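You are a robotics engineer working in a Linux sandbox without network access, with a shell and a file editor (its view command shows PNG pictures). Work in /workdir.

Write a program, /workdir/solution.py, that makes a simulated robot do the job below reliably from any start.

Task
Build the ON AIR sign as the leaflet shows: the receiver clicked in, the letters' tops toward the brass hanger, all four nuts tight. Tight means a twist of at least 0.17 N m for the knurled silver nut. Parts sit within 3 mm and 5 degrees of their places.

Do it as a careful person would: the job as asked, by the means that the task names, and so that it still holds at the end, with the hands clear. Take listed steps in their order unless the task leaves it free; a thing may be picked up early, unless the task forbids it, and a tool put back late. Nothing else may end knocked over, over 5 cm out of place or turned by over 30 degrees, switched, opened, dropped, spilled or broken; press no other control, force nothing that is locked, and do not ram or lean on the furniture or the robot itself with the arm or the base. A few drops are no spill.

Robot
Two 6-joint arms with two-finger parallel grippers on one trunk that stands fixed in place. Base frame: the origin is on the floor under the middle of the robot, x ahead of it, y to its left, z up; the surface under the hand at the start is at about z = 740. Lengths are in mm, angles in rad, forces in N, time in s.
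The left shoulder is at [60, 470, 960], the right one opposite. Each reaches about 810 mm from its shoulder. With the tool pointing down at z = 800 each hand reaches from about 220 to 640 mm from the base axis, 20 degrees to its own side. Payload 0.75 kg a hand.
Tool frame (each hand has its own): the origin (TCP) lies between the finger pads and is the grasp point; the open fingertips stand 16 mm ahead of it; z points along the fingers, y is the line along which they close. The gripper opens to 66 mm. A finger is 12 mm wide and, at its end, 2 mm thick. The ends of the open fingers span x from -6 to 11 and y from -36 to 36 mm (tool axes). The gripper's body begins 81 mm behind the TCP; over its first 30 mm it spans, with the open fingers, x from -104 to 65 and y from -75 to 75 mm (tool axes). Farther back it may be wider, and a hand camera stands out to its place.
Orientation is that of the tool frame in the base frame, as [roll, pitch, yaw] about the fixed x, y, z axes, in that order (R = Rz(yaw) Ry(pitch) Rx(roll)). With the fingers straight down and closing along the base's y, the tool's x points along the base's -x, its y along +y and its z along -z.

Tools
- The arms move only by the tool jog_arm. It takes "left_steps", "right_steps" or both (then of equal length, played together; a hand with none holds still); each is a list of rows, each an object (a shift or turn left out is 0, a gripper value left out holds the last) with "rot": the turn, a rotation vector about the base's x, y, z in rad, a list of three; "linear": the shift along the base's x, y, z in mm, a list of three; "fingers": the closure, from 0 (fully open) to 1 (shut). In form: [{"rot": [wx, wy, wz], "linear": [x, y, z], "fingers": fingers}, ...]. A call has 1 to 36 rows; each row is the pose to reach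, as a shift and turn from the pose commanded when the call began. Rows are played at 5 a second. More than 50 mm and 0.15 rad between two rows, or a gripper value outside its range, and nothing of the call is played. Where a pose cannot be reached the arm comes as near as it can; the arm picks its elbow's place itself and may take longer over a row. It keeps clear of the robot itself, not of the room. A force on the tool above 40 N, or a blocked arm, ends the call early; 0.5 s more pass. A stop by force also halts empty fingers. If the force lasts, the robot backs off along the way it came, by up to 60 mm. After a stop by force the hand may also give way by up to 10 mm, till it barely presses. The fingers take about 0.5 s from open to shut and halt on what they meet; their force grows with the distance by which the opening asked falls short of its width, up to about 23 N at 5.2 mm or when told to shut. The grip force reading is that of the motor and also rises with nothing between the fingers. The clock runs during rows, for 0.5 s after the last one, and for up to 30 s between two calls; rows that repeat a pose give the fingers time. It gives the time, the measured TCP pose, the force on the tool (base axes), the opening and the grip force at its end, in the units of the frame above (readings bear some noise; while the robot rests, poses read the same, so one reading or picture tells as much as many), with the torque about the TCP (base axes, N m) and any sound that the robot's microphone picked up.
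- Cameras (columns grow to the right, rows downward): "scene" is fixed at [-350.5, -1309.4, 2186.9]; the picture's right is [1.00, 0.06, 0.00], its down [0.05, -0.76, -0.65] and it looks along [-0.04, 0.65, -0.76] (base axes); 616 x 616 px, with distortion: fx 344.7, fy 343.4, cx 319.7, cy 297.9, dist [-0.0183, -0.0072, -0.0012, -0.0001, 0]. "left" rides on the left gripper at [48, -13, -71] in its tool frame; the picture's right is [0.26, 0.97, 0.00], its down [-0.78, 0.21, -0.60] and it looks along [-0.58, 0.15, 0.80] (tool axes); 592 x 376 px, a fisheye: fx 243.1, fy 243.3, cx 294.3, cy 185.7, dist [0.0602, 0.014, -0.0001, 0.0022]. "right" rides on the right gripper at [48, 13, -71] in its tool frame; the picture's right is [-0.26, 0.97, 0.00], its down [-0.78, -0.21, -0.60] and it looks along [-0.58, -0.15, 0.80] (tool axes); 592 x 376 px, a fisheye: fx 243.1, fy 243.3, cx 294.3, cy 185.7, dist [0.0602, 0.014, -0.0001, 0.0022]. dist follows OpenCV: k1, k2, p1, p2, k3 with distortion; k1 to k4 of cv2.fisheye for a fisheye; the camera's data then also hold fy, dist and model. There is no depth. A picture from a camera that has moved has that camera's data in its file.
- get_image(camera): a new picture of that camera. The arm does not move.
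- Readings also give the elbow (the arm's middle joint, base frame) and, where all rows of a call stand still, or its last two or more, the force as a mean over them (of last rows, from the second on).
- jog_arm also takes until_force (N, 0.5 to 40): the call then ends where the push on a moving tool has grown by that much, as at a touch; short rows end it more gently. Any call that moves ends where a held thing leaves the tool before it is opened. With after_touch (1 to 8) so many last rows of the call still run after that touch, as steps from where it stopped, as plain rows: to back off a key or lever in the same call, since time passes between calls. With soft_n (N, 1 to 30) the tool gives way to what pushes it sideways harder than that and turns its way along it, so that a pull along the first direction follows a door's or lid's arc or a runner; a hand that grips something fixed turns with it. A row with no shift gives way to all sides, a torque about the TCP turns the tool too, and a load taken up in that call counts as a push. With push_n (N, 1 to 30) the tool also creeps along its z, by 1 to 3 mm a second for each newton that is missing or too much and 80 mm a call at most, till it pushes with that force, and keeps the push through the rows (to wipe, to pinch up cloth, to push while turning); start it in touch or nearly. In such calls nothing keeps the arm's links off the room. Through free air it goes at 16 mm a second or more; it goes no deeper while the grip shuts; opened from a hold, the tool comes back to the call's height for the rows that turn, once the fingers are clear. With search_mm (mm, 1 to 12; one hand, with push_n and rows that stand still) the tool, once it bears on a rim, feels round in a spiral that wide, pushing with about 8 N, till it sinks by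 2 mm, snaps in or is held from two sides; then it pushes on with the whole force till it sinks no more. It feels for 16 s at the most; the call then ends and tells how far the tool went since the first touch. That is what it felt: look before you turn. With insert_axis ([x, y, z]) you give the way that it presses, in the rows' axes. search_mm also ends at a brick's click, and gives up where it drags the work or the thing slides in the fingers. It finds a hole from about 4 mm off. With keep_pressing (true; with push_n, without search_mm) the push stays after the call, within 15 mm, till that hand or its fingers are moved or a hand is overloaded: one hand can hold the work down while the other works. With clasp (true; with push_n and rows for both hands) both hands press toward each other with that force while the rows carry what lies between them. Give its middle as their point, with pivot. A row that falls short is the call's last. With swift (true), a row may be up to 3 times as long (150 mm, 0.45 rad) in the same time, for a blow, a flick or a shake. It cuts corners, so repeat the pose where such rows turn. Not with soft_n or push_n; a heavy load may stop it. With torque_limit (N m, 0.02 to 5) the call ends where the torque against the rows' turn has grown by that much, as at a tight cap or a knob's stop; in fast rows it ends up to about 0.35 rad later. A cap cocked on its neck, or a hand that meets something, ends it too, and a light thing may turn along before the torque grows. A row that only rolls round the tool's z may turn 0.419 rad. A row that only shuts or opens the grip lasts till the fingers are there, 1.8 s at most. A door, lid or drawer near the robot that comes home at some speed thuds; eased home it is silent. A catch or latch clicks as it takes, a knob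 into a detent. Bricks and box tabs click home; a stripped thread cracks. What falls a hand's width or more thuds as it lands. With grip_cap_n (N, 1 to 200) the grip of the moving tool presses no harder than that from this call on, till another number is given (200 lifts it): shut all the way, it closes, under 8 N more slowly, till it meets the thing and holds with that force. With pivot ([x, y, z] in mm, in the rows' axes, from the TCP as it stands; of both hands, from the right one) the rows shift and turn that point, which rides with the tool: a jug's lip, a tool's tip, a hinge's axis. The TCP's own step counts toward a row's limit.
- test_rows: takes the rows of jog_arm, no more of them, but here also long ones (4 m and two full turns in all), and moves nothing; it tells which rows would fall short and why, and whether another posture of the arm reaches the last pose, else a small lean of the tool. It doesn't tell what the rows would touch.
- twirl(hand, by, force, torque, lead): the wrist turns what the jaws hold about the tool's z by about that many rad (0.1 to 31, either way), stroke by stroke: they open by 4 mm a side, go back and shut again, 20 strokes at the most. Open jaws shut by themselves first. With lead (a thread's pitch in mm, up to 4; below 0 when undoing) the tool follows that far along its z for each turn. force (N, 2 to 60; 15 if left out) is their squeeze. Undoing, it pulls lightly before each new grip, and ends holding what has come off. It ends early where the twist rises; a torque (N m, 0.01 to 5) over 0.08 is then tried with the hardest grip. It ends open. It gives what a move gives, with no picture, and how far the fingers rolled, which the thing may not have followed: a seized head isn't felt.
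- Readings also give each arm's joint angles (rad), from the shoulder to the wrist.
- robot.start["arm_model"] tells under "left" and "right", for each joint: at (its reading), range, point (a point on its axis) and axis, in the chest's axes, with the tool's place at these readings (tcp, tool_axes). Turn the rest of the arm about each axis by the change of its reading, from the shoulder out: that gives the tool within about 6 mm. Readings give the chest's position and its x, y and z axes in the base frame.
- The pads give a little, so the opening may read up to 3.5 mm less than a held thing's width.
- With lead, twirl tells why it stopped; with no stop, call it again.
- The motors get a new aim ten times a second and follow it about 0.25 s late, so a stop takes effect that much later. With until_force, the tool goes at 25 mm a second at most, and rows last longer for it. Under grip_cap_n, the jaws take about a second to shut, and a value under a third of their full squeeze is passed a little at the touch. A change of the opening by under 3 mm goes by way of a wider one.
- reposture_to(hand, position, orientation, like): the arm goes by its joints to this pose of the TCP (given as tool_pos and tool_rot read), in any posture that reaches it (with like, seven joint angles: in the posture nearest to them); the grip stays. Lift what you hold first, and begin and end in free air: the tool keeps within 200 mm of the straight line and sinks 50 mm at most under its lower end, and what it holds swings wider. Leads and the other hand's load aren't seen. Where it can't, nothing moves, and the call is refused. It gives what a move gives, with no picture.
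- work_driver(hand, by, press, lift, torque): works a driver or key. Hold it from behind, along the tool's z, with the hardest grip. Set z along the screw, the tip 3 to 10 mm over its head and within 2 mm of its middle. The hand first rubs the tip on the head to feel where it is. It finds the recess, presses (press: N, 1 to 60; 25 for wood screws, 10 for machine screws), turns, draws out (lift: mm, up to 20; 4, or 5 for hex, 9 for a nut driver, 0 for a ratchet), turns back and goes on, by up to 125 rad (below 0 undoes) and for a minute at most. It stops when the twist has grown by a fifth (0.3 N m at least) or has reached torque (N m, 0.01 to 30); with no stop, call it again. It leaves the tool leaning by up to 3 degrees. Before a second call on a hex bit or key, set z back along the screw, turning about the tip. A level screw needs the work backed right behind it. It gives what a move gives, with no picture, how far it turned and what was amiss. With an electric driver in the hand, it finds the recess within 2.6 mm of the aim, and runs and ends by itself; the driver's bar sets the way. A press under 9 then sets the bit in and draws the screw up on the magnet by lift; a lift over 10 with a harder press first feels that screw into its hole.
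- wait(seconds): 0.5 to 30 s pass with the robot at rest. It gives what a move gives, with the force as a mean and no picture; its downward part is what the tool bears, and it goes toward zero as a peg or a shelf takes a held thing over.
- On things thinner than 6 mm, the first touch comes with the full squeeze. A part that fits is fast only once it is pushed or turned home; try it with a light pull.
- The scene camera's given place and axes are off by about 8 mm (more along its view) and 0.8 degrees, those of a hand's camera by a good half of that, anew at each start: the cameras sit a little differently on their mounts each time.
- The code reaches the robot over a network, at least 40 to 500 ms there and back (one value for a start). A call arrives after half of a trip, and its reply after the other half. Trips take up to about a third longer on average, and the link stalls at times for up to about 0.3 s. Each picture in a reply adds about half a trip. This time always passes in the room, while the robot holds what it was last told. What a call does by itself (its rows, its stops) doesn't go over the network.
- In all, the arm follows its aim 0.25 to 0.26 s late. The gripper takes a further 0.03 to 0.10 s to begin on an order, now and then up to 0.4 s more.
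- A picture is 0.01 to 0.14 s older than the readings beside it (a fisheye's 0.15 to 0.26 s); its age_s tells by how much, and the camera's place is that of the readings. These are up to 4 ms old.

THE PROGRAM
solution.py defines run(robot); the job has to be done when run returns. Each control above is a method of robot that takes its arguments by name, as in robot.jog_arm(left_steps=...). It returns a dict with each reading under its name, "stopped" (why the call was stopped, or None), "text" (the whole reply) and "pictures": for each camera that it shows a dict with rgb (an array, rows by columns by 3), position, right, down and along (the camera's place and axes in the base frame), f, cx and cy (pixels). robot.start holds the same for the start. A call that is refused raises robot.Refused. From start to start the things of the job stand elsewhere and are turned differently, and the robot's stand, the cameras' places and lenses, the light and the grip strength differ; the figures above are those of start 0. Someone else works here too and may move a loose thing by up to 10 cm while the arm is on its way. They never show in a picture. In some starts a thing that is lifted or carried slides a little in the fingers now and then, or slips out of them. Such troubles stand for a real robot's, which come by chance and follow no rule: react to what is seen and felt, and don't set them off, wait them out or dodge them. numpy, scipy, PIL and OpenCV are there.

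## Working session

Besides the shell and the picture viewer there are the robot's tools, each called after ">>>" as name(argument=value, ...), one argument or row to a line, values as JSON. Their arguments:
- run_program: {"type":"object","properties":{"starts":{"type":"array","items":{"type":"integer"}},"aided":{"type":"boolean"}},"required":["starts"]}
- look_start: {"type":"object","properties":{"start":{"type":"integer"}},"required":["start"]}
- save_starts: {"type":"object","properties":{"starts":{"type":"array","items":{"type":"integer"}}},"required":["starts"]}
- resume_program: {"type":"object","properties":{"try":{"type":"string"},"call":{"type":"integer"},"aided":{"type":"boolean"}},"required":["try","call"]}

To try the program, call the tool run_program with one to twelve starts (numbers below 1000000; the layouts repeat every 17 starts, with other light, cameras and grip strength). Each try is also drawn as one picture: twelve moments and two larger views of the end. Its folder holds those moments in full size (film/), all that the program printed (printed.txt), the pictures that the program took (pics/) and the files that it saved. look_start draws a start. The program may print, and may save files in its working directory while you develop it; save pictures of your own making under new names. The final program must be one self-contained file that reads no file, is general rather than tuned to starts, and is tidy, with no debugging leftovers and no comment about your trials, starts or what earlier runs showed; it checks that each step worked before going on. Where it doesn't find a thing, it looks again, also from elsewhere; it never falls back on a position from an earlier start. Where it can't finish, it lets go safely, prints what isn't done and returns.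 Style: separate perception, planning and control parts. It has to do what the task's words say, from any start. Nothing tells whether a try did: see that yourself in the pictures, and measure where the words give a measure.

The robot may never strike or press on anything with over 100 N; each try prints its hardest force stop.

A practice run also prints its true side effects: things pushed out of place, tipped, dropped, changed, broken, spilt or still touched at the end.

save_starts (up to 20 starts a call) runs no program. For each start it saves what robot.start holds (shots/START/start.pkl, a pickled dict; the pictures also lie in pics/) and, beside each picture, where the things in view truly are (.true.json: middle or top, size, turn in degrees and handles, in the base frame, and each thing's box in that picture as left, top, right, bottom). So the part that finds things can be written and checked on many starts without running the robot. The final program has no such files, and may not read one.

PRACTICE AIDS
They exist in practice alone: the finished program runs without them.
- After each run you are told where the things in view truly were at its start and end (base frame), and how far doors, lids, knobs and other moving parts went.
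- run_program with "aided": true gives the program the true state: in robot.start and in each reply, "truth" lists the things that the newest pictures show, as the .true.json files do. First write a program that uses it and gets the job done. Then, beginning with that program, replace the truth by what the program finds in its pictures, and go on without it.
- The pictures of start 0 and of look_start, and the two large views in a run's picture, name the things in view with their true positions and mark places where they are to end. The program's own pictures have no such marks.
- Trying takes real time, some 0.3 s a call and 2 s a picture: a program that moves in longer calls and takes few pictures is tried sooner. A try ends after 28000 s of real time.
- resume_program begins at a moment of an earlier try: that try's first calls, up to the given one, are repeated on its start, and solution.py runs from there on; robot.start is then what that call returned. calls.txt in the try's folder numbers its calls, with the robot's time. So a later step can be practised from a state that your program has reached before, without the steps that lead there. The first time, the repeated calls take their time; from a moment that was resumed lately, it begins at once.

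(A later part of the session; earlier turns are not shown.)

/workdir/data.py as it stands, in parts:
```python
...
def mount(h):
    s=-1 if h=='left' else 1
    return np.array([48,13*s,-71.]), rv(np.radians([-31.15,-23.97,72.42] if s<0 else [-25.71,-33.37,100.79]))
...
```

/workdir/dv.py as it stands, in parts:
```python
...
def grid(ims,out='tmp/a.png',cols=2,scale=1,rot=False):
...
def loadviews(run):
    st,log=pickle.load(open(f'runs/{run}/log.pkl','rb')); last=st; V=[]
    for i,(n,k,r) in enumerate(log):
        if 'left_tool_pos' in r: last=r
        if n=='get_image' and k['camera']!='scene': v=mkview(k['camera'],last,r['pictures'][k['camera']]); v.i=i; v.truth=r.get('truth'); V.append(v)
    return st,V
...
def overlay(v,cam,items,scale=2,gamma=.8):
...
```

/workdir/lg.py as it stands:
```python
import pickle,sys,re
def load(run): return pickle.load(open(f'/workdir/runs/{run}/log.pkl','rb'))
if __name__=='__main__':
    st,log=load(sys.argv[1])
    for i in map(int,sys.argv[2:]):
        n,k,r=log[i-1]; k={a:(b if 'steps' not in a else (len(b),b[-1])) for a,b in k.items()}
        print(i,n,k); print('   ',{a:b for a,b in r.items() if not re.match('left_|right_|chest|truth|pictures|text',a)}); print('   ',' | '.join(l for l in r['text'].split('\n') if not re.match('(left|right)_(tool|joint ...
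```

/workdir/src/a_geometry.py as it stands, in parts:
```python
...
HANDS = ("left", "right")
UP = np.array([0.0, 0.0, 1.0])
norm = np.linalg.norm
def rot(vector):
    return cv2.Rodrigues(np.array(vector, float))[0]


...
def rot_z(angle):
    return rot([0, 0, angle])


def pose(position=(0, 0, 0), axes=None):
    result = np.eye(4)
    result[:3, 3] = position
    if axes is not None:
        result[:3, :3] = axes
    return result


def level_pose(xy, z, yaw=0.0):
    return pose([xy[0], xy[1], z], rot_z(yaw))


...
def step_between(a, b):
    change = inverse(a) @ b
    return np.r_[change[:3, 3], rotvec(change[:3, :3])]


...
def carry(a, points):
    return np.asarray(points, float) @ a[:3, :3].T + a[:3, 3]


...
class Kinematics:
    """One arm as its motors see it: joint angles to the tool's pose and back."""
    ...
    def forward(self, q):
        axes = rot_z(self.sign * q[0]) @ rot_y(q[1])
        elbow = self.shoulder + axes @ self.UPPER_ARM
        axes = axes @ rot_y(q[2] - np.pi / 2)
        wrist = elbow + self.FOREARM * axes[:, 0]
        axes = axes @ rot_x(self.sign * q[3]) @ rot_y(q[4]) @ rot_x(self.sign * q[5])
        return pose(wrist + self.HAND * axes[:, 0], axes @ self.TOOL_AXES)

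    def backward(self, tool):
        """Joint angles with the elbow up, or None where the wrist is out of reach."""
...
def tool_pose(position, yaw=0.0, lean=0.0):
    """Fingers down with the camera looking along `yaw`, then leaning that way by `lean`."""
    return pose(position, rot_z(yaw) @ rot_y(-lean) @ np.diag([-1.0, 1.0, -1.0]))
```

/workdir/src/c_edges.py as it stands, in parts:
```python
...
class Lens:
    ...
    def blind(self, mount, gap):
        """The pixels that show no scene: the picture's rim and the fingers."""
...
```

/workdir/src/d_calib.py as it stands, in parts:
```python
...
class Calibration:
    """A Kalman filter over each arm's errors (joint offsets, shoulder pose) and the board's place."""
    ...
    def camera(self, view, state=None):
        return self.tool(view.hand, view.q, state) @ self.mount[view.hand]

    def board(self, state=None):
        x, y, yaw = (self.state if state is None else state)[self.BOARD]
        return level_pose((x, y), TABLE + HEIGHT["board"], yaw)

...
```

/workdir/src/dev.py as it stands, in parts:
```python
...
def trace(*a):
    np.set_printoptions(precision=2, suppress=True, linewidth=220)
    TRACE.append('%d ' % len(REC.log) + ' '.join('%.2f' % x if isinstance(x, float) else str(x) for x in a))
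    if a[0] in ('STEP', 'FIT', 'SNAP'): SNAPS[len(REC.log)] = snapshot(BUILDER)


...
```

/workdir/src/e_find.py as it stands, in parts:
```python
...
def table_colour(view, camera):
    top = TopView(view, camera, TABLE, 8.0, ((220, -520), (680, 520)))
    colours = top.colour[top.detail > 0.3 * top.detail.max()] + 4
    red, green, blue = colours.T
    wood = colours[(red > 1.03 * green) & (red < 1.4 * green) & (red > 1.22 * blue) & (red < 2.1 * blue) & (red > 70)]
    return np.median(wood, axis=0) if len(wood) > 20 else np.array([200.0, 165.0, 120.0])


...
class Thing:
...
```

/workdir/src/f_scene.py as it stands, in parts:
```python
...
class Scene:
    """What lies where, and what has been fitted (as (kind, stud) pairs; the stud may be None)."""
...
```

```bash
cd /workdir && cat > tb.py <<'E'
import sys,pickle,re,numpy as np
from lg import load
run=sys.argv[1]; st,log=load(run)
T=[0.];rows=[0];pics=[0]
for n,k,r in log:
    T.append(r.get('t',T[-1])); rows.append(rows[-1]+max(len(k.get('left_steps',[])),len(k.get('right_steps',[])))); pics.append(pics[-1]+(n=='get_image'))
marks=[(0,'start')]+[(int(l.split()[0]),' '.join(l.split()[1:4])) for l in open(f'runs/{run}/trace.txt') if re.match(r'\d+ (TAKE|FIT|SLIDE|STEP board)',l)]+[(len(log),'end')]
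for (a,n),(b,_) in zip(marks,marks[1:]): print('%4d %-28s %6.1fs calls %3d rows %4d pics %3d'%(a,n,T[b]-T[a],b-a,rows[b]-rows[a],pics[b]-pics[a]))
print(T[-1],rows[-1],pics[-1])
E
python tb.py 008_start2; sed -n 1,12p runs/008_start2/calls.txt | cut -c1-200; ls runs/008_start2 runs/008_start2/film
```

```text
   0 start                          69.4s calls  42 rows  269 pics  20
  42 STEP board                      0.0s calls   0 rows    0 pics   0
  42 TAKE short left                42.2s calls  16 rows   93 pics   6
  58 TAKE short left                26.8s calls  18 rows   89 pics   6
  76 TAKE nut right                 30.0s calls  17 rows  105 pics   6
  93 SLIDE right [314.              28.1s calls  15 rows   96 pics   4
 108 TAKE receiver right            16.3s calls  11 rows   56 pics   4
 119 FIT receiver None              34.3s calls  24 rows  101 pics   8
 143 TAKE long right                13.0s calls   9 rows   45 pics   4
 152 FIT long 3                     36.0s calls  18 rows   83 pics   7
 170 TAKE long left                 22.3s calls  11 rows   86 pics   4
 181 FIT long 2                     46.9s calls  29 rows  122 pics   9
 210 TAKE long left                 17.7s calls  10 rows   67 pics   4
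 220 FIT long 1                     29.8s calls  22 rows   96 pics   8
 242 TAKE long right                19.1s calls  10 rows   74 pics   4
 252 FIT long 0                     25.2s calls  15 rows   85 pics   6
 267 TAKE frame left                22.8s calls  13 rows   83 pics   4
 280 FIT frame None                 35.8s calls  26 rows  118 pics   8
 306 TAKE short right               11.8s calls   9 rows   40 pics   4
 315 FIT short 3                    41.9s calls  25 rows  137 pics   8
 340 TAKE short right               19.9s calls  12 rows   72 pics   4
 352 FIT short 0                    46.0s calls  22 rows   84 pics   8
 374 TAKE short left                18.5s calls  11 rows   68 pics   4
 385 FIT short 2                    30.2s calls  22 rows  101 pics   8
 407 TAKE short left                17.6s calls  10 rows   66 pics   4
 417 FIT short 1                    27.8s calls  22 rows   89 pics   8
 439 TAKE plate right               13.1s calls   9 rows   45 pics   4
 448 FIT plate None                 42.1s calls  26 rows  130 pics   8
 474 TAKE nut right                 13.4s calls   9 rows   46 pics   4
 483 FIT nut 3                     215.6s calls  64 rows  772 pics  16
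 547 TAKE nut right                 16.3s calls   9 rows   62 pics   4
 556 FIT nut 0                     208.2s calls  69 rows  783 pics  16
 625 TAKE nut left                  23.7s calls  13 rows   86 pics   4
 638 FIT nut 2                     199.3s calls  70 rows  791 pics  16
 708 TAKE nut left                  19.1s calls  12 rows   68 pics   4
 720 FIT nut 1                     210.8s calls  68 rows  808 pics  16
1691.0 5916 252
1 3.6 s jog_arm
2 6.6 s jog_arm
3 8.0 s jog_arm
4 8.1 s get_image
5 10.9 s jog_arm
6 11.0 s get_image
7 13.8 s jog_arm
8 13.9 s get_image
9 17.6 s jog_arm
10 17.7 s get_image
11 20.9 s jog_arm
12 21.0 s get_image
runs/008_start2:
calls.txt
film
film.png
log.pkl
pics
printed.txt
snaps.pkl
solution.py
trace.txt

runs/008_start2/film:
00_0s.png
01_55s.png
02_109s.png
03_183s.png
04_256s.png
05_400s.png
06_552s.png
07_818s.png
08_965s.png
09_1199s.png
10_1418s.png
11_1691s.png
```

```bash
cd /workdir && grep -n twirl *.py old/* src/* | cut -c1-220; grep -l twirl runs/*/calls.txt; grep -n twirl runs/*/calls.txt | head -20; grep -n -i "twirl" runs/*/trace.txt | cut -c1-400 | head
```

```text
x2.py:75:                r=a.twirl(h,by=20,lead=1.0,torque=.25); trace('LEFT',k,left()); a.look(h)
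x3.py:99:        r=a.twirl(h,by=20,lead=1.0,torque=.25); trace('LEFT',a.tool(h)[2,3]-g[2,3]); a.look(h)
runs/007_start23/calls.txt
runs/007_start40/calls.txt
runs/007_start57/calls.txt
runs/007_start6/calls.txt
runs/007_start23/calls.txt:700:700 1196.9 s twirl
runs/007_start23/calls.txt:702:702 1205.7 s twirl
runs/007_start23/calls.txt:704:704 1207.0 s twirl
runs/007_start40/calls.txt:768:768 1496.6 s twirl
runs/007_start40/calls.txt:770:770 1499.8 s twirl
runs/007_start40/calls.txt:772:772 1562.9 s twirl
runs/007_start57/calls.txt:881:881 1546.3 s twirl
runs/007_start57/calls.txt:883:883 1575.2 s twirl
runs/007_start57/calls.txt:885:885 1646.1 s twirl
runs/007_start6/calls.txt:791:791 1317.2 s twirl
runs/007_start6/calls.txt:793:793 1397.4 s twirl
runs/007_start6/calls.txt:795:795 1398.8 s twirl
runs/007_start23/trace.txt:804:700 twirl {'by': 20, 'lead': 1.0, 'torque': 0.25} [ 355.55 -129.38  797.02] stops so far: 2, the hardest at 53 N | fingers rolled: 5.114 | strokes: 5
runs/007_start23/trace.txt:806:702 twirl {'by': 20, 'lead': 1.0, 'torque': 0.25} [ 355.06 -129.01  796.49] stops so far: 2, the hardest at 53 N | fingers rolled: 0.0 | strokes: 0 | stopped: the jaws are shut, and hold nothing
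runs/007_start23/trace.txt:808:704 twirl {'by': 20, 'lead': 1.0, 'torque': 0.25} [ 355.44 -130.25  796.76] stops so far: 2, the hardest at 53 N | fingers rolled: 0.0 | strokes: 0 | stopped: the jaws are shut, and hold nothing
runs/007_start40/trace.txt:880:768 twirl {'by': 20, 'lead': 1.0, 'torque': 0.25} [ 348.8  -131.14  793.88] stops so far: 1, the hardest at 40 N | fingers rolled: 6.423 | strokes: 3 | stopped: the grip shut on nothing
runs/007_start40/trace.txt:882:770 twirl {'by': 20, 'lead': 1.0, 'torque': 0.25} [ 348.68 -131.02  793.54] stops so far: 1, the hardest at 40 N | fingers rolled: 0.0 | strokes: 0 | stopped: the jaws are shut, and hold nothing
runs/007_start40/trace.txt:884:772 twirl {'by': 20, 'lead': 1.0, 'torque': 0.25} [ 350.49 -129.56  780.45] stops so far: 1, the hardest at 40 N | fingers rolled: 0.576 | strokes: 4
runs/007_start57/trace.txt:997:881 twirl {'by': 20, 'lead': 1.0, 'torque': 0.25} [ 350.38 -126.56  792.48] stops so far: 1, the hardest at 40 N | fingers rolled: 5.184 | strokes: 4 | stopped: the grip shut on nothing
runs/007_start57/trace.txt:999:883 twirl {'by': 20, 'lead': 1.0, 'torque': 0.25} [ 348.2  -128.14  794.6 ] stops so far: 1, the hardest at 40 N | fingers rolled: 0.262 | strokes: 3 | stopped: the arm has no room for the strokes
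runs/007_start57/trace.txt:1001:885 twirl {'by': 20, 'lead': 1.0, 'torque': 0.25} [ 352.84 -126.17  775.64] stops so far: 1, the hardest at 40 N | fingers rolled: 3.857 | strokes: 4
runs/007_start6/trace.txt:906:791 twirl {'by': 20, 'lead': 1.0, 'torque': 0.25} [ 356.91 -135.94  820.72] stops so far: 1, the hardest at 40 N | fingers rolled: 5.114 | strokes: 5 | stopped: the arm has no room for the strokes
```

```bash
cd /workdir && awk '$1>=474 && $1<=560' runs/008_start2/trace.txt | grep -v "nudge" | cut -c1-230
```

```text
474 board right 179 0.47 [ 0.3  -0.54  0.28] [-0.16  0.33 -0.03]
474 STEP nut
474 TAKE nut right [ 318.51 -225.17] lean 0.00 cost 0.00
475 moved right [ 318.87 -224.82  829.35] by 273.37 miss [ 0.19 -0.57  1.98] [-0.2  -0.01 -0.07]
476 part nut 36 1.00 [-1.18  0.11 -0.15]
477 moved right [ 317.9  -224.14  783.35] by 47.96 miss [ 0.31 -0.21  0.51] [-0.32  0.    0.03]
478 part nut 36 1.00 [-0.07  0.41 -0.34]
479 moved right [ 318.04 -223.75  759.35] by 24.65 miss [0.61 0.62 0.26] [-0.13 -0.1   0.21]
480 part nut 36 1.00 [ 0.27  0.16 -0.74]
481 grip knurled nut 24.10 25.00
482 moved right [ 318.54 -223.12  799.71] by 40.00 miss [ 0.79  1.12 -1.53] [-0.14 -0.23 -0.05]
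483 held nut 33 0.79 [ 1.74 -0.22  6.09] [ 0.04 -0.7  -0.38] [-0.06  0.05  0.  ]
483 FIT nut 3 right 397.60
484 moved right [ 259.29 -127.94  849.09] by 1052.03 miss [-0.25 -1.02  0.31] [-0.34  0.13 -0.17]
485 held nut 34 0.82 [ 1.29 -0.17  6.34] [ 0.07  0.44 -0.24] [-0.51  0.49 -0.  ]
485 board right 67 0.81 [-1.05  0.71  0.58] [0.13 0.21 0.07]
486 moved right [ 260.25 -126.99  834.48] by 15.12 miss [-1.54  0.13  0.41] [-0.3  -0.17  0.04]
487 held nut 34 0.88 [ 1.29 -0.11  6.27] [-0.05  0.01  0.07] [-0.42  0.18 -0.  ]
487 board right 55 0.84 [-0.33  0.42  0.41] [0.15 0.23 0.02]
489 held nut 34 0.88 [ 1.38 -0.16  6.08] [ 0.02 -0.1   0.18] [-0.48  0.27  0.  ]
489 board right 54 0.80 [-0.32  0.44  0.06] [ 0.05  0.06 -0.04]
493 held nut 33 0.88 [ 1.45 -0.23  5.98] [ 0.04 -0.09  0.1 ] [ 0.02 -0.02 -0.  ]
493 board right 55 0.80 [-0.04 -0.04  0.2 ] [ 0.06  0.08 -0.03]
495 held nut 34 0.94 [ 1.59 -0.11  5.78] [-0.16 -0.1   0.19] [-0.32  0.12  0.  ]
495 board right 55 0.84 [-0.95  0.69  0.59] [ 0.2   0.36 -0.02]
498 aim nut 3 h 2.5 [-0.12  0.21 -0.  ] yaw -0.91
500 held nut 34 0.88 [ 0.53 -0.18  6.05] [ 0.36  1.01 -0.23] [-0.73  0.4  -0.  ]
500 board right 53 0.81 [ 0.12 -0.12  0.36] [ 0.11  0.14 -0.32]
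500 depths [1.01] aside [-0.24  1.21] F [0.0, -2.3, 5.4]
501 jog right {'torque_limit': 0.3} [ 261.03 -126.79  827.68] [1.8, 3.3, -3.1] 24.10 
502 jog right {'torque_limit': 0.3} [ 261.02 -127.19  827.66] [-0.1, -0.5, -3.2] 23.80 
502 stroke 0 5.81 [ 261.02 -127.19  827.66] [0.2, 0.08, 0.1] 23.80
503 board right 51 0.80 [-0.49  0.06  0.61] [ 0.02 -0.05  0.1 ]
507 jog right {'torque_limit': 0.3} [ 260.62 -127.2   828.06] [0.6, 2.7, 1.1] 23.80 
507 stroke 1 4.19 [ 260.62 -127.2   828.06] [-0.06, -0.03, 0.01] 23.80
508 board right 51 0.76 [-0.3  -0.18  0.63] [ 0.02 -0.05 -0.  ]
512 jog right {'torque_limit': 0.3} [ 261.33 -127.26  828.98] [-0.1, -1.1, 0.4] 23.40 
512 stroke 2 4.20 [ 261.33 -127.26  828.98] [-0.07, 0.01, -0.07] 23.40
513 board right 56 0.73 [ 1.74 -0.73 -0.12] [-0.07 -0.05  0.11]
517 jog right {'torque_limit': 0.3} [ 258.83 -128.3   828.8 ] [-3.3, -5.4, 0.0] 23.40 
517 stroke 3 4.19 [ 258.83 -128.3   828.8 ] [0.11, 0.06, 0.02] 23.40
518 board right 50 0.76 [-1.16 -0.47  0.5 ] [-0.02 -0.01 -0.32]
522 jog right {'torque_limit': 0.3} [ 259.64 -125.95  829.22] [-1.3, -1.6, -0.4] 23.40 
522 stroke 4 4.21 [ 259.64 -125.95  829.22] [0.18, 0.04, 0.07] 23.40
523 board right 56 0.77 [ 0.07 -0.62 -0.66] [-0.15 -0.02 -0.16]
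527 jog right {'torque_limit': 0.3} [ 259.53 -126.23  829.54] [-1.7, -2.5, 0.7] 23.40 
527 stroke 5 4.19 [ 259.53 -126.23  829.54] [0.08, -0.07, -0.04] 23.40
528 board right 56 0.77 [-0.22 -6.04 -0.52] [-0.14 -0.05 -0.06]
532 jog right {'torque_limit': 0.3} [ 259.97 -125.82  829.68] [-1.1, 0.4, -0.6] 23.40 
532 stroke 6 4.20 [ 259.97 -125.82  829.68] [-0.05, -0.1, 0.09] 23.40
533 board right 56 0.77 [-0.33 -0.23 -0.51] [-0.1   0.   -0.07]
537 jog right {'torque_limit': 0.3} [ 260.48 -125.81  829.99] [-0.6, -0.4, 0.3] 23.40 
537 stroke 7 4.20 [ 260.48 -125.81  829.99] [-0.1, -0.09, 0.09] 23.40
538 board right 56 0.77 [-0.04  0.01 -0.51] [-0.14 -0.06  0.13]
542 jog right {'torque_limit': 0.3} [ 259.92 -120.04  831.43] [0.9, 2.4, -0.6] 0.00 stopped in row 31 (right hand): the held thing left the tool; the commanded pose is now the measured one
542 stroke 8 3.83 [ 259.92 -120.04  831.43] [-0.08, 0.06, -0.06] 0.00
543 board right 100 0.48 [ 8.82  2.08 -0.49] [-0.04  0.05  2.69]
545 moved right [ 260.51 -120.35  849.95] by 18.64 miss [2.27 4.2  7.24] [-0.53  0.78 -0.1 ]
547 board right 104 0.59 [ 8.87  2.12 -0.2 ] [-0.19  0.05  2.26]
547 STEP nut
547 TAKE nut right [ 492.56 -246.06] lean 0.00 cost 0.03
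548 moved right [ 492.81 -245.62  829.35] by 842.00 miss [0.08 1.8  3.84] [-0.15  0.62  0.06]
549 part nut 36 1.00 [-1.27  0.59  0.02]
550 moved right [ 491.54 -245.04  783.35] by 50.12 miss [0.15 1.81 2.03] [-0.53  0.55  0.11]
551 part nut 36 1.00 [0.97 0.77 0.23]
552 moved right [ 492.5  -244.27  759.35] by 26.59 miss [0.22 0.62 0.27] [-0.13  0.01  0.02]
553 part nut 36 1.00 [-1.15 -0.33 -0.39]
554 grip knurled nut 24.10 25.00
555 moved right [ 493.02 -243.25  799.73] by 40.00 miss [-1.91 -1.23 -0.82] [-0.06  0.3  -0.23]
556 held nut 33 0.91 [ 2.06 -0.15  5.97] [ 0.35  0.31 -0.24] [-0.64  0.17 -0.  ]
556 FIT nut 0 right 461.23
557 moved right [ 378.09 -135.87  848.99] by 634.24 miss [ 0.05 -1.28 -2.09] [ 0.34 -0.22  0.06]
558 held nut 33 0.97 [ 2.1  -0.13  5.91] [-0.04 -0.03  0.06] [-0.12  0.26  0.  ]
558 board right 51 0.86 [-1.57  0.06  0.07] [-0.11  0.13  0.11]
559 moved right [ 378.57 -134.34  833.71] by 13.85 miss [0.78 0.19 0.3 ] [-0.1  -0.18  0.21]
560 held nut 33 0.94 [ 2.2  -0.14  5.71] [-0.03 -0.1   0.19] [-0.3   0.26  0.  ]
560 board right 52 0.77 [-0.59  0.29  0.56] [-0.16  0.15 -0.1 ]
```

```bash
cd /workdir && cat > t15.py <<'E'
from dv import *
from lg import load
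run=sys.argv[1]; st,log=load(run)
def P(r,h): return pose(r[h+'_tool_pos'],Rotation.from_euler('xyz',r[h+'_tool_rot']).as_matrix())
def sag(K,q):
    reach = norm((carry(K.forward(q), -K.HAND * UP) - K.shoulder)[:2]) / 500
    return np.array([0.0, 0.005 - 0.0256 * reach, -0.013, -0.001, 0.004, 0.005])
for h in HANDS:
    K=Kinematics(h); C=P(st,h); seg=[]; segs=[('start',seg)]
    for i,(n,k,r) in enumerate(log):
        if n!='jog_arm' or h+'_steps' not in k or 'refused' in r: continue
        row=k[h+'_steps'][-1]
        if r['stopped'] or 'push_n' in k:
            C=P(r,h); seg=[]; segs.append(('%d %s %s'%(i+1,[a for a in k if 'steps' not in a],(r['stopped'] or '')[:40]),seg)); continue
        C=pose(C[:3,3]+row.get('linear',[0,0,0]),rot(row.get('rot',[0,0,0]))@C[:3,:3])
        q=K.backward(P(r,h)); Cs=K.forward(q+sag(K,q))
        seg.append(np.r_[Cs[:3,3]-C[:3,3],1000*step_between(C,Cs)[3:]])
    for n,s in segs:
        if len(s)>3: print(h,n,len(s),'mean',np.mean(s,0),'sd',np.std(s,0))
    print('   start',P(st,h)[:3,3],1000*step_between(P(st,h),tool_pose([0,0,0]))[3:])
E
python t15.py 008_start2; python t15.py 008_start13
```

```text
left start 55 mean [  1.52  -1.82  10.47  17.55 -14.05  -3.97] sd [1.04 1.51 1.79 3.28 4.39 2.51]
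left 203 ['push_n', 'search_mm', 'insert_axis'] stopped in row 3 (left hand): it sank an 208 mean [  2.07  -4.14  10.58 -21.92  14.11  -4.43] sd [1.02 1.37 1.7  3.46 3.73 2.68]
left 780 ['torque_limit'] stopped in row 32 (left hand): the torqu 5 mean [  3.86  -5.33  14.5  -12.36  27.04 -12.42] sd [0.91 0.88 1.14 1.62 3.24 5.56]
   start [ 334.7  114.1 1000.1] [ 17.61 -11.97  -3.7 ]
right start 51 mean [  1.92   0.62   9.55  -9.21 -18.9    5.66] sd [2.76 1.43 1.59 3.06 3.88 4.89]
right 138 ['push_n']  14 mean [  2.26   5.09   2.25  10.45 -16.09   5.59] sd [0.72 1.26 3.86 4.8  4.34 2.11]
right 163 ['push_n', 'search_mm', 'insert_axis'] stopped in row 3 (right hand): it sank a 58 mean [ 3.89  4.4   7.5  18.84 10.53  5.55] sd [1.18 0.88 1.69 3.94 3.45 2.09]
right 367 ['push_n', 'search_mm', 'insert_axis']  76 mean [ -6.59   3.07  -0.2    2.38  10.98 -17.03] sd [1.36 1.11 1.29 2.76 3.2  2.96]
right 542 ['torque_limit'] stopped in row 31 (right hand): the held 63 mean [ 2.75  3.48  8.48 -8.96 14.94 -1.8 ] sd [0.85 0.85 1.03 3.1  2.79 2.8 ]
   start [ 427.1 -280.  1025.9] [-12.63 -18.98   3.71]
left start 44 mean [-0.29  0.07  9.1  19.06 -9.51 -3.49] sd [1.12 1.31 1.31 3.45 4.35 1.94]
left 124 ['push_n', 'search_mm', 'insert_axis']  15 mean [  6.45  -1.67  -0.69 -12.24  -9.83 -11.51] sd [0.86 0.78 1.11 1.9  2.88 1.96]
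left 147 ['push_n']  26 mean [ 0.77 -2.5   2.5  -7.45 -8.66 -6.31] sd [1.74 1.78 2.5  4.32 8.24 2.87]
left 211 ['push_n', 'search_mm', 'insert_axis'] stopped in row 3 (left hand): it sank an 58 mean [  2.78  -5.17   8.48 -18.46  14.28  -3.63] sd [0.92 1.26 2.09 4.45 5.22 2.3 ]
left 333 ['push_n', 'search_mm', 'insert_axis']  26 mean [ 1.19  5.06 -0.58  5.69 13.97 -6.72] sd [0.95 1.34 1.83 4.34 3.94 4.64]
left 414 ['push_n', 'search_mm', 'insert_axis'] stopped in row 3 (left hand): it sank an 14 mean [  2.44  -4.51   9.45 -17.86  11.66  -3.7 ] sd [1.17 1.29 2.28 4.51 4.06 2.65]
left 440 ['push_n', 'search_mm', 'insert_axis'] stopped in row 3 (left hand): it sank an 14 mean [  3.91  -3.99  12.36  16.52 -18.26  -1.65] sd [0.7  0.77 2.05 4.24 3.69 0.85]
left 462 ['push_n', 'search_mm', 'insert_axis'] stopped in row 3 (left hand): it sank an 81 mean [  3.    -3.75  11.2   20.43 -16.44  -4.29] sd [1.   1.   1.17 4.01 2.23 2.06]
   start [ 276.8   84.4 1074.4] [ 18.63 -11.95  -5.7 ]
right start 91 mean [  2.14   1.42   8.38 -13.61 -16.74   2.72] sd [1.95 1.35 1.39 3.92 3.46 3.43]
right 374 ['push_n', 'search_mm', 'insert_axis'] stopped in row 3 (right hand): it sank a 108 mean [ 2.09  3.61  7.99 19.31 12.25  4.02] sd [1.15 1.52 1.68 4.63 3.93 4.19]
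right 621 ['torque_limit'] stopped in row 30 (right hand): the held 4 mean [  3.26   4.55   9.62 -20.63  13.05   1.33] sd [0.25 0.76 0.89 4.13 2.57 0.97]
   start [ 357.4 -215.8 1003.8] [-12.61 -15.99   1.69]
```

```bash
cd /workdir && grep -h "left the tool\|thud" runs/00[678]*/trace.txt | cut -c1-200; python - <<'E'
import re,glob,numpy as np
for f in sorted(glob.glob('/workdir/runs/008*/trace.txt')):
    for l in open(f):
        m=re.match(r'(\d+) held (\w+) (\d+) ([\d.]+) \[(.*?)\] \[(.*?)\] \[(.*?)\]',l)
        if m:
            d=np.array(m[6].split(),float); a=np.array(m[7].split(),float)
            if np.linalg.norm(d)>1.6 or np.linalg.norm(a)>2 or float(m[4])<.6: print(f[-20:-10],l.strip())
E
tail -n 8 runs/008_start6/trace.txt runs/008_start3/trace.txt | cut -c1-250
```

```text
621 jog right {'torque_limit': 0.3} [262.49 -87.89 832.16] [-0.4, 0.0, -1.3] 0.00 stopped in row 30 (right hand): the held thing left the tool; the commanded pose is now the measured one
542 jog right {'torque_limit': 0.3} [ 259.92 -120.04  831.43] [0.9, 2.4, -0.6] 0.00 stopped in row 31 (right hand): the held thing left the tool; the commanded pose is now the measured one
08_start13 70 held short 44 1.00 [ 3.69 -0.03  4.99] [-0.6   2.14  0.87] [-0.14 -0.42  0.  ]
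08_start13 125 held receiver 35 1.00 [3.   0.06 7.19] [-0.33  0.17  0.03] [-0.09 -5.32 -0.29]
08_start13 212 held long 42 0.69 [ 1.88 -0.04  0.42] [ 0.47 -0.59 -0.52] [2.3  0.9  0.19]
08_start13 262 held long 48 0.98 [-2.2  -0.11  2.52] [-1.28  1.1   0.34] [ 0.17 -0.38  0.  ]
08_start13 296 held long 44 0.59 [4.   0.04 1.16] [ 0.09 -0.07 -0.01] [ 0.02  0.23 -0.  ]
008_start2 51 held short 42 0.95 [ 3.42 -0.16  5.05] [-0.52  1.29  1.62] [-0.22 -0.16 -0.  ]
008_start2 69 held short 41 0.78 [ 2.35 -0.2   4.33] [-1.47  2.14  1.06] [-0.17 -0.11  0.  ]
008_start2 206 held long 46 0.59 [4.46 0.11 0.47] [0.09 0.25 0.41] [-0.13  0.12  0.  ]
008_start2 280 held frame 105 0.94 [ 3.99 60.69  7.01] [ 1.89  0.3  -0.09] [-0.16  0.16  0.18]
008_start2 315 held short 43 0.84 [ 1.   -0.15  5.27] [ 1.79  0.32 -0.57] [ 0.   -0.07 -0.  ]
008_start2 368 held short 44 0.45 [-0.39 -0.24  5.  ] [ 0.02 -0.08  0.21] [-0.11 -0.06  0.  ]
008_start2 370 held short 43 0.51 [-0.3  -0.19  4.91] [-0.06 -0.14  0.3 ] [-0.02 -0.04 -0.  ]
008_start2 385 held short 40 0.93 [ 3.21 -0.21  4.18] [-0.77  0.92  1.6 ] [ 0.2  -0.15  0.  ]
008_start3 145 held long 43 0.47 [3.33 0.07 1.62] [-0.27  0.04  0.33] [-0.1  -0.06  0.  ]
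008_start3 275 held long 42 0.57 [2.68 0.09 1.75] [ 0.1  -0.09 -0.23] [0.08 0.09 0.  ]
008_start3 289 held frame 102 0.97 [ 1.34 60.71  7.25] [-2.17  0.29  0.01] [-0.35 -0.24  0.16]
008_start3 316 held short 41 0.78 [ 3.25 -0.05  5.14] [ 0.89 -1.56  0.45] [-0.12 -0.13  0.  ]
008_start6 72 held long 45 1.00 [ 2.14 -0.04  0.9 ] [-0.9   1.47  0.72] [ 0.43 -0.54  0.  ]
008_start6 227 held long 49 0.92 [-2.12 -0.03  3.7 ] [-2.08  2.06  0.44] [0.23 0.21 0.  ]
008_start6 255 held long 43 0.56 [2.51 0.03 0.46] [ 0.09  0.04 -0.05] [-0.1  0.2  0. ]
008_start6 300 held short 41 0.88 [ 2.73 -0.01  4.6 ] [-0.92 -0.94  1.59] [-0.08  0.1  -0.  ]
008_start6 406 held short 42 0.86 [2.09 0.01 4.45] [1.32 0.77 1.52] [ 0.06 -0.22 -0.  ]
==> runs/008_start6/trace.txt <==
432 moved right [ 441.52 -398.15  844.32] by 325.62 miss [ 1.42  0.49 -2.2 ] [ 0.28 -0.11 -0.12]
433 panel plate 325 0.06 [ 425.16 -383.35  760.46] 0.10
434 moved right [ 441.52 -398.15  798.32] by 43.56 miss [-0.01 -0.29  1.23] [-0.12 -0.04 -0.11]
435 panel plate 244 0.06 [ 422.2  -399.9   753.99] 0.12
436 moved right [ 441.67 -398.37  839.32] by 40.00 miss [-0.19 -0.16 -1.06] [ 0.11 -0.03  0.01]
437 moved right [ 406.35 -381.3   915.  ] by 175.92 miss [-0.61 -0.57  0.08] [ 0.34  0.04 -0.1 ]
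439 moved right [ 413.5  -416.45  915.  ] by 511.38 miss [-1.02 -0.33  0.44] [-0.56 -0.19  0.32]
440 parts nut(246,-100)1.1 nut(242,-336)0.7 nut(296,276)0.7 nut(318,373)0.5

==> runs/008_start3/trace.txt <==
368 moved right [ 293.34 -204.71  829.85] by 735.32 miss [-0.84 -0.23 -1.05] [-0.28 -0.35  0.2 ]
369 part short 60 0.92 [0.41 0.21 0.77]
370 moved right [ 293.74 -204.5   783.85] by 44.85 miss [-0.8  -1.15 -0.56] [-0.05  0.14 -0.14]
371 part short 60 0.00 [-6.1  -1.66  0.  ]
372 moved right [ 293.59 -204.99  823.26] by 40.00 miss [-0.99 -1.09  0.02] [-0.05  0.18  0.19]
373 moved right [ 267.  -207.5  915. ] by 235.32 miss [ 0.52 -0.25  1.07] [-0.09  0.09  0.09]
375 moved right [ 293.94 -231.19  915.  ] by 512.11 miss [-1.   -1.99 -2.13] [-0.16  0.21 -0.1 ]
376 parts nut(302,-293)0.9 short(352,-185)0.7 nut(300,154)1.1 nut(268,240)0.8 short(432,434)0.5 nut(583,28)0.4
```

```bash
cd /workdir && grep -n "FIT\|TAKE" runs/008_start13/trace.txt | tail -8; awk '$1>=520' runs/008_start13/trace.txt | grep "board\|FIT\|depths\|aim" | cut -c1-150 | head -70
```

```text
597:486 TAKE short right [ 462.36 -159.17] lean 0.00 cost 0.00
607:495 FIT short 0 right 504.36
635:515 TAKE plate right [ 535.32 -392.61] lean 0.00 cost 0.59
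645:524 FIT plate None right 536.34
681:551 TAKE nut right [ 262.73 -171.06] lean 0.00 cost 0.00
691:560 FIT nut 3 right 433.82
749:626 TAKE nut left [350.09 320.14] lean 0.00 cost 0.00
761:637 FIT nut 2 left 449.33
524 FIT plate None right 536.34
526 board right 149 0.59 [ 0.94 -0.7  -0.58] [-0.24  0.25  0.12]
528 board right 159 0.65 [-0.88 -0.17  0.5 ] [-0.2   0.14 -0.03]
532 board right 157 0.67 [ 0.58 -0.23  0.57] [-0.18  0.58  0.04]
536 board right 160 0.60 [ 0.71 -0.04  0.11] [0.   0.73 0.14]
540 board right 156 0.57 [-0.23 -0.15  0.18] [-0.07  0.11 -0.12]
543 aim plate 3 h 2.9 [-0.79 -0.17 -0.02 -0.93 -0.17  0.05 -0.93 -0.07  0.03 -0.79 -0.07 -0.04] yaw -0.05
545 board right 153 0.65 [-0.16 -0.15  0.11] [-0.17  0.29  0.02]
545 depths [4.49 6.02 5.69 4.16] aside [-0.19 -0.72 -0.37 -0.73 -0.37 -0.6  -0.19 -0.59] F [0.6, 0.6, -2.4]
547 board right 151 0.60 [-0.06 -0.08  0.33] [-0.07  0.3  -0.01]
547 depths [10.94 12.31 12.42 11.04] aside [-0.71 -0.24 -1.21 -0.25 -1.21  0.09 -0.71  0.1 ] F [2.6, 3.6, -1.4]
551 board right 167 0.50 [-0.35 -0.15  0.17] [-0.07 -0.02 -0.03]
560 FIT nut 3 right 433.82
562 board right 58 0.91 [-0.59  0.14  0.08] [ 0.02  0.05 -0.06]
564 board right 55 0.84 [-0.38 -0.16 -0.15] [-0.05 -0.06  0.02]
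568 board right 55 0.82 [-0.01  0.14 -0.19] [-0.05 -0.07  0.01]
572 board right 53 0.87 [-0.24 -0.12 -0.1 ] [-0.03 -0.04  0.01]
576 board right 55 0.84 [ 0.06 -0.06 -0.15] [-0.05 -0.07  0.02]
577 aim nut 3 h 3.7 [0.4  0.12 0.01] yaw -0.66
579 board right 53 0.83 [-0.44 -0.09 -0.19] [-0.05 -0.06 -0.13]
579 depths [0.76] aside [-0.07  0.4 ] F [-3.5, -5.2, 1.2]
582 board right 51 0.80 [ 2.08 -4.34 -0.3 ] [-0.11 -0.09 -1.34]
587 board right 55 0.78 [ 2.53 -0.67 -0.03] [-0.11 -0.05  0.16]
592 board right 54 0.78 [-1.23  0.18 -0.2 ] [-0.18 -0.15 -0.04]
597 board right 56 0.75 [-0.28 -0.47 -0.01] [-0.2  -0.24 -0.06]
602 board right 51 0.76 [-0.59 -0.24 -0.11] [-0.12 -0.11 -0.28]
607 board right 56 0.75 [ 1.42 -0.93  0.5 ] [-0.17 -0.16  0.37]
612 board right 52 0.75 [ 0.57 -0.58 -1.14] [-0.34 -0.21 -0.26]
617 board right 51 0.76 [-0.78  1.02 -0.14] [-0.05 -0.09  0.01]
622 board right 111 0.33 [4.37 0.14 0.71] [ 0.1  -0.12  3.35]
626 board right 100 0.56 [6.74 0.34 0.04] [0.29 0.05 4.17]
637 FIT nut 2 left 449.33
639 board left 152 0.59 [ 1.9  19.5  -2.04] [ 0.02 -0.4   0.39]
641 board left 131 0.63 [ 0.8  -1.5  -0.93] [-0.03 -0.75 -0.22]
645 board left 128 0.62 [ 0.73 -0.03 -0.81] [-0.04 -0.71 -0.18]
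649 board left 126 0.64 [ 0.23 -0.44 -0.87] [-0.03 -0.55 -0.14]
653 board left 126 0.65 [ 3.04  2.02 -0.52] [ 0.06 -0.95 -0.07]
656 aim nut 3 h 3.1 [ 0.9  -0.18  0.01] yaw 0.92
658 board left 121 0.60 [-0.97  0.28 -1.22] [-0.05 -0.47 -0.07]
658 depths [4.69] aside [-1.34  0.82] F [0.3, 0.7, 0.1]
660 board left 130 0.57 [-1.91 -6.    0.34] [ 0.13 -0.41 -0.15]
662 board left 129 0.64 [ 1.13  2.27 -0.59] [ 0.1  -0.51 -0.1 ]
666 board left 125 0.64 [ 1.65  1.64 -0.27] [-0.04 -0.72 -0.16]
670 board left 125 0.64 [ 0.79  0.47 -0.58] [-0.07 -0.62 -0.03]
670 aim nut 2 h 3.4 [-0.59  0.17 -0.01] yaw 0.14
672 board left 122 0.61 [ 0.72  2.41 -1.21] [-0.03 -0.41  0.01]
672 depths [4.59] aside [-1.43 -2.76] F [0.5, -2.1, 0.4]
674 board left 133 0.65 [ 0.67 -2.07 -1.97] [-0.08 -0.28  0.12]
676 board left 127 0.65 [-0.27 -0.78 -0.36] [ 0.01 -0.51 -0.17]
680 board left 127 0.63 [ 0.96  0.76 -0.84] [-0.05 -0.49 -0.05]
684 board left 124 0.69 [ 0.43 -0.67 -0.07] [ 0.   -0.57 -0.11]
688 board left 126 0.67 [ 0.54  0.14 -0.62] [-0.08 -0.55 -0.07]
691 aim nut 3 h 3.3 [0.01 0.39 0.01] yaw -0.58
693 board left 119 0.64 [ 0.61  2.09 -0.82] [ 0.03 -0.42 -0.01]
693 depths [4.54] aside [-2.47 -1.68] F [1.7, -5.4, 0.8]
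695 board left 133 0.64 [ 0.74 -1.29 -2.31] [-0.22 -0.18  0.07]
697 board left 131 0.67 [-0.23 -1.82 -0.64] [ 0.03 -0.39 -0.1 ]
701 board left 126 0.67 [ 0.62  0.48 -0.83] [-0.2  -0.48 -0.21]
705 board left 123 0.64 [ 0.77  0.53 -0.77] [ 0.04 -0.37  0.01]
709 board left 122 0.60 [ 0.43  1.34 -0.98] [-0.03 -0.33 -0.01]
712 aim nut 3 h 4.3 [0.36 0.28 0.01] yaw -0.51
714 board left 120 0.66 [ 0.46  1.53 -1.26] [-0.09 -0.25  0.02]
714 depths [4.22] aside [-1.21 -1.83] F [-2.3, 5.0, 0.3]
716 board left 132 0.58 [-0.95 -3.56 -0.89] [-0.02 -0.19  0.01]
718 board left 132 0.63 [ 1.57  1.62 -0.39] [ 0.05 -0.39 -0.  ]
722 board left 125 0.66 [ 0.66  0.39 -0.28] [-0.03 -0.5  -0.14]
726 board left 126 0.65 [ 0.36  0.08 -0.66] [-0.09 -0.42 -0.08]
730 board left 123 0.62 [0.41 0.71 0.01] [ 0.08 -0.44 -0.08]
733 aim nut 3 h 3.5 [2.32 0.72 0.04] yaw -0.04
735 board left 122 0.65 [ 0.39  1.01 -0.26] [ 0.18 -0.36  0.  ]
```

```bash
cd /workdir && cat >> dv.py <<'E'
_VC={}
def snap(run,call):
    """calibration, scene, load at the last snapshot at or before call; and a function giving prepared views by call number"""
    S=pickle.load(open(f'runs/{run}/snaps.pkl','rb')); d=S[max(k for k in S if k<=call)]
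    t=lambda x: x and Thing(*x)
    C=Calibration(); vars(C).update(d['cal']); sc=Scene(); vars(sc).update(d['scene'])
    sc.parts=[t(p) for p in d['parts']]; sc.panels={k:t(p) for k,p in d['panels'].items()}
    if run not in _VC: _VC.clear(); _VC[run]={v.i+1:v for v in loadviews(run)[1]}
    def view(i):
        v=_VC[run][i]
        if v.blind is None: v.blind=v.lens.blind(C.mount[v.hand],v.gap); v.wood=table_colour(v,C.camera(v))
        return v
    return C,sc,{k:t(p) for k,p in d['load'].items()},view
def true_board(v):
    for t in v.truth or []:
        if 'board' in t['name']: y=np.radians(t['yaw']); return level_pose(np.array(t['centre'])-rot_z(y)@[0,12,0],754,y)
E
cat > t16.py <<'E'
from dv import *
ims=[]
for run,calls in (('008_start13',(639,645,626,564)),('008_start2',(474,560))):
  for c in calls:
    C,sc,load,view=snap(run,c); v=view(c); B=true_board(v); print(c,C.board()[:2,3],B[:2,3],sc.fitted&{('plate',None)})
    ims.append(overlay(v,C.camera(v),[(functools.partial(sign_outline,scene=sc),C.board())],1.5))
grid(ims,cols=2,rot=True)
E
python t16.py
```

```text
639 [320.25 -14.31] [325.03 -14.84] {('plate', None)}
645 [320.25 -14.31] [325.03 -14.84] {('plate', None)}
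626 [320.25 -14.31] [325.03 -14.84] {('plate', None)}
564 [325.3   -4.11] [331.    -5.21] {('plate', None)}
474 [320.76 -43.56] [319.   -44.79] {('plate', None)}
560 [316.24 -51.52] [315.   -51.21] {('plate', None)}
```

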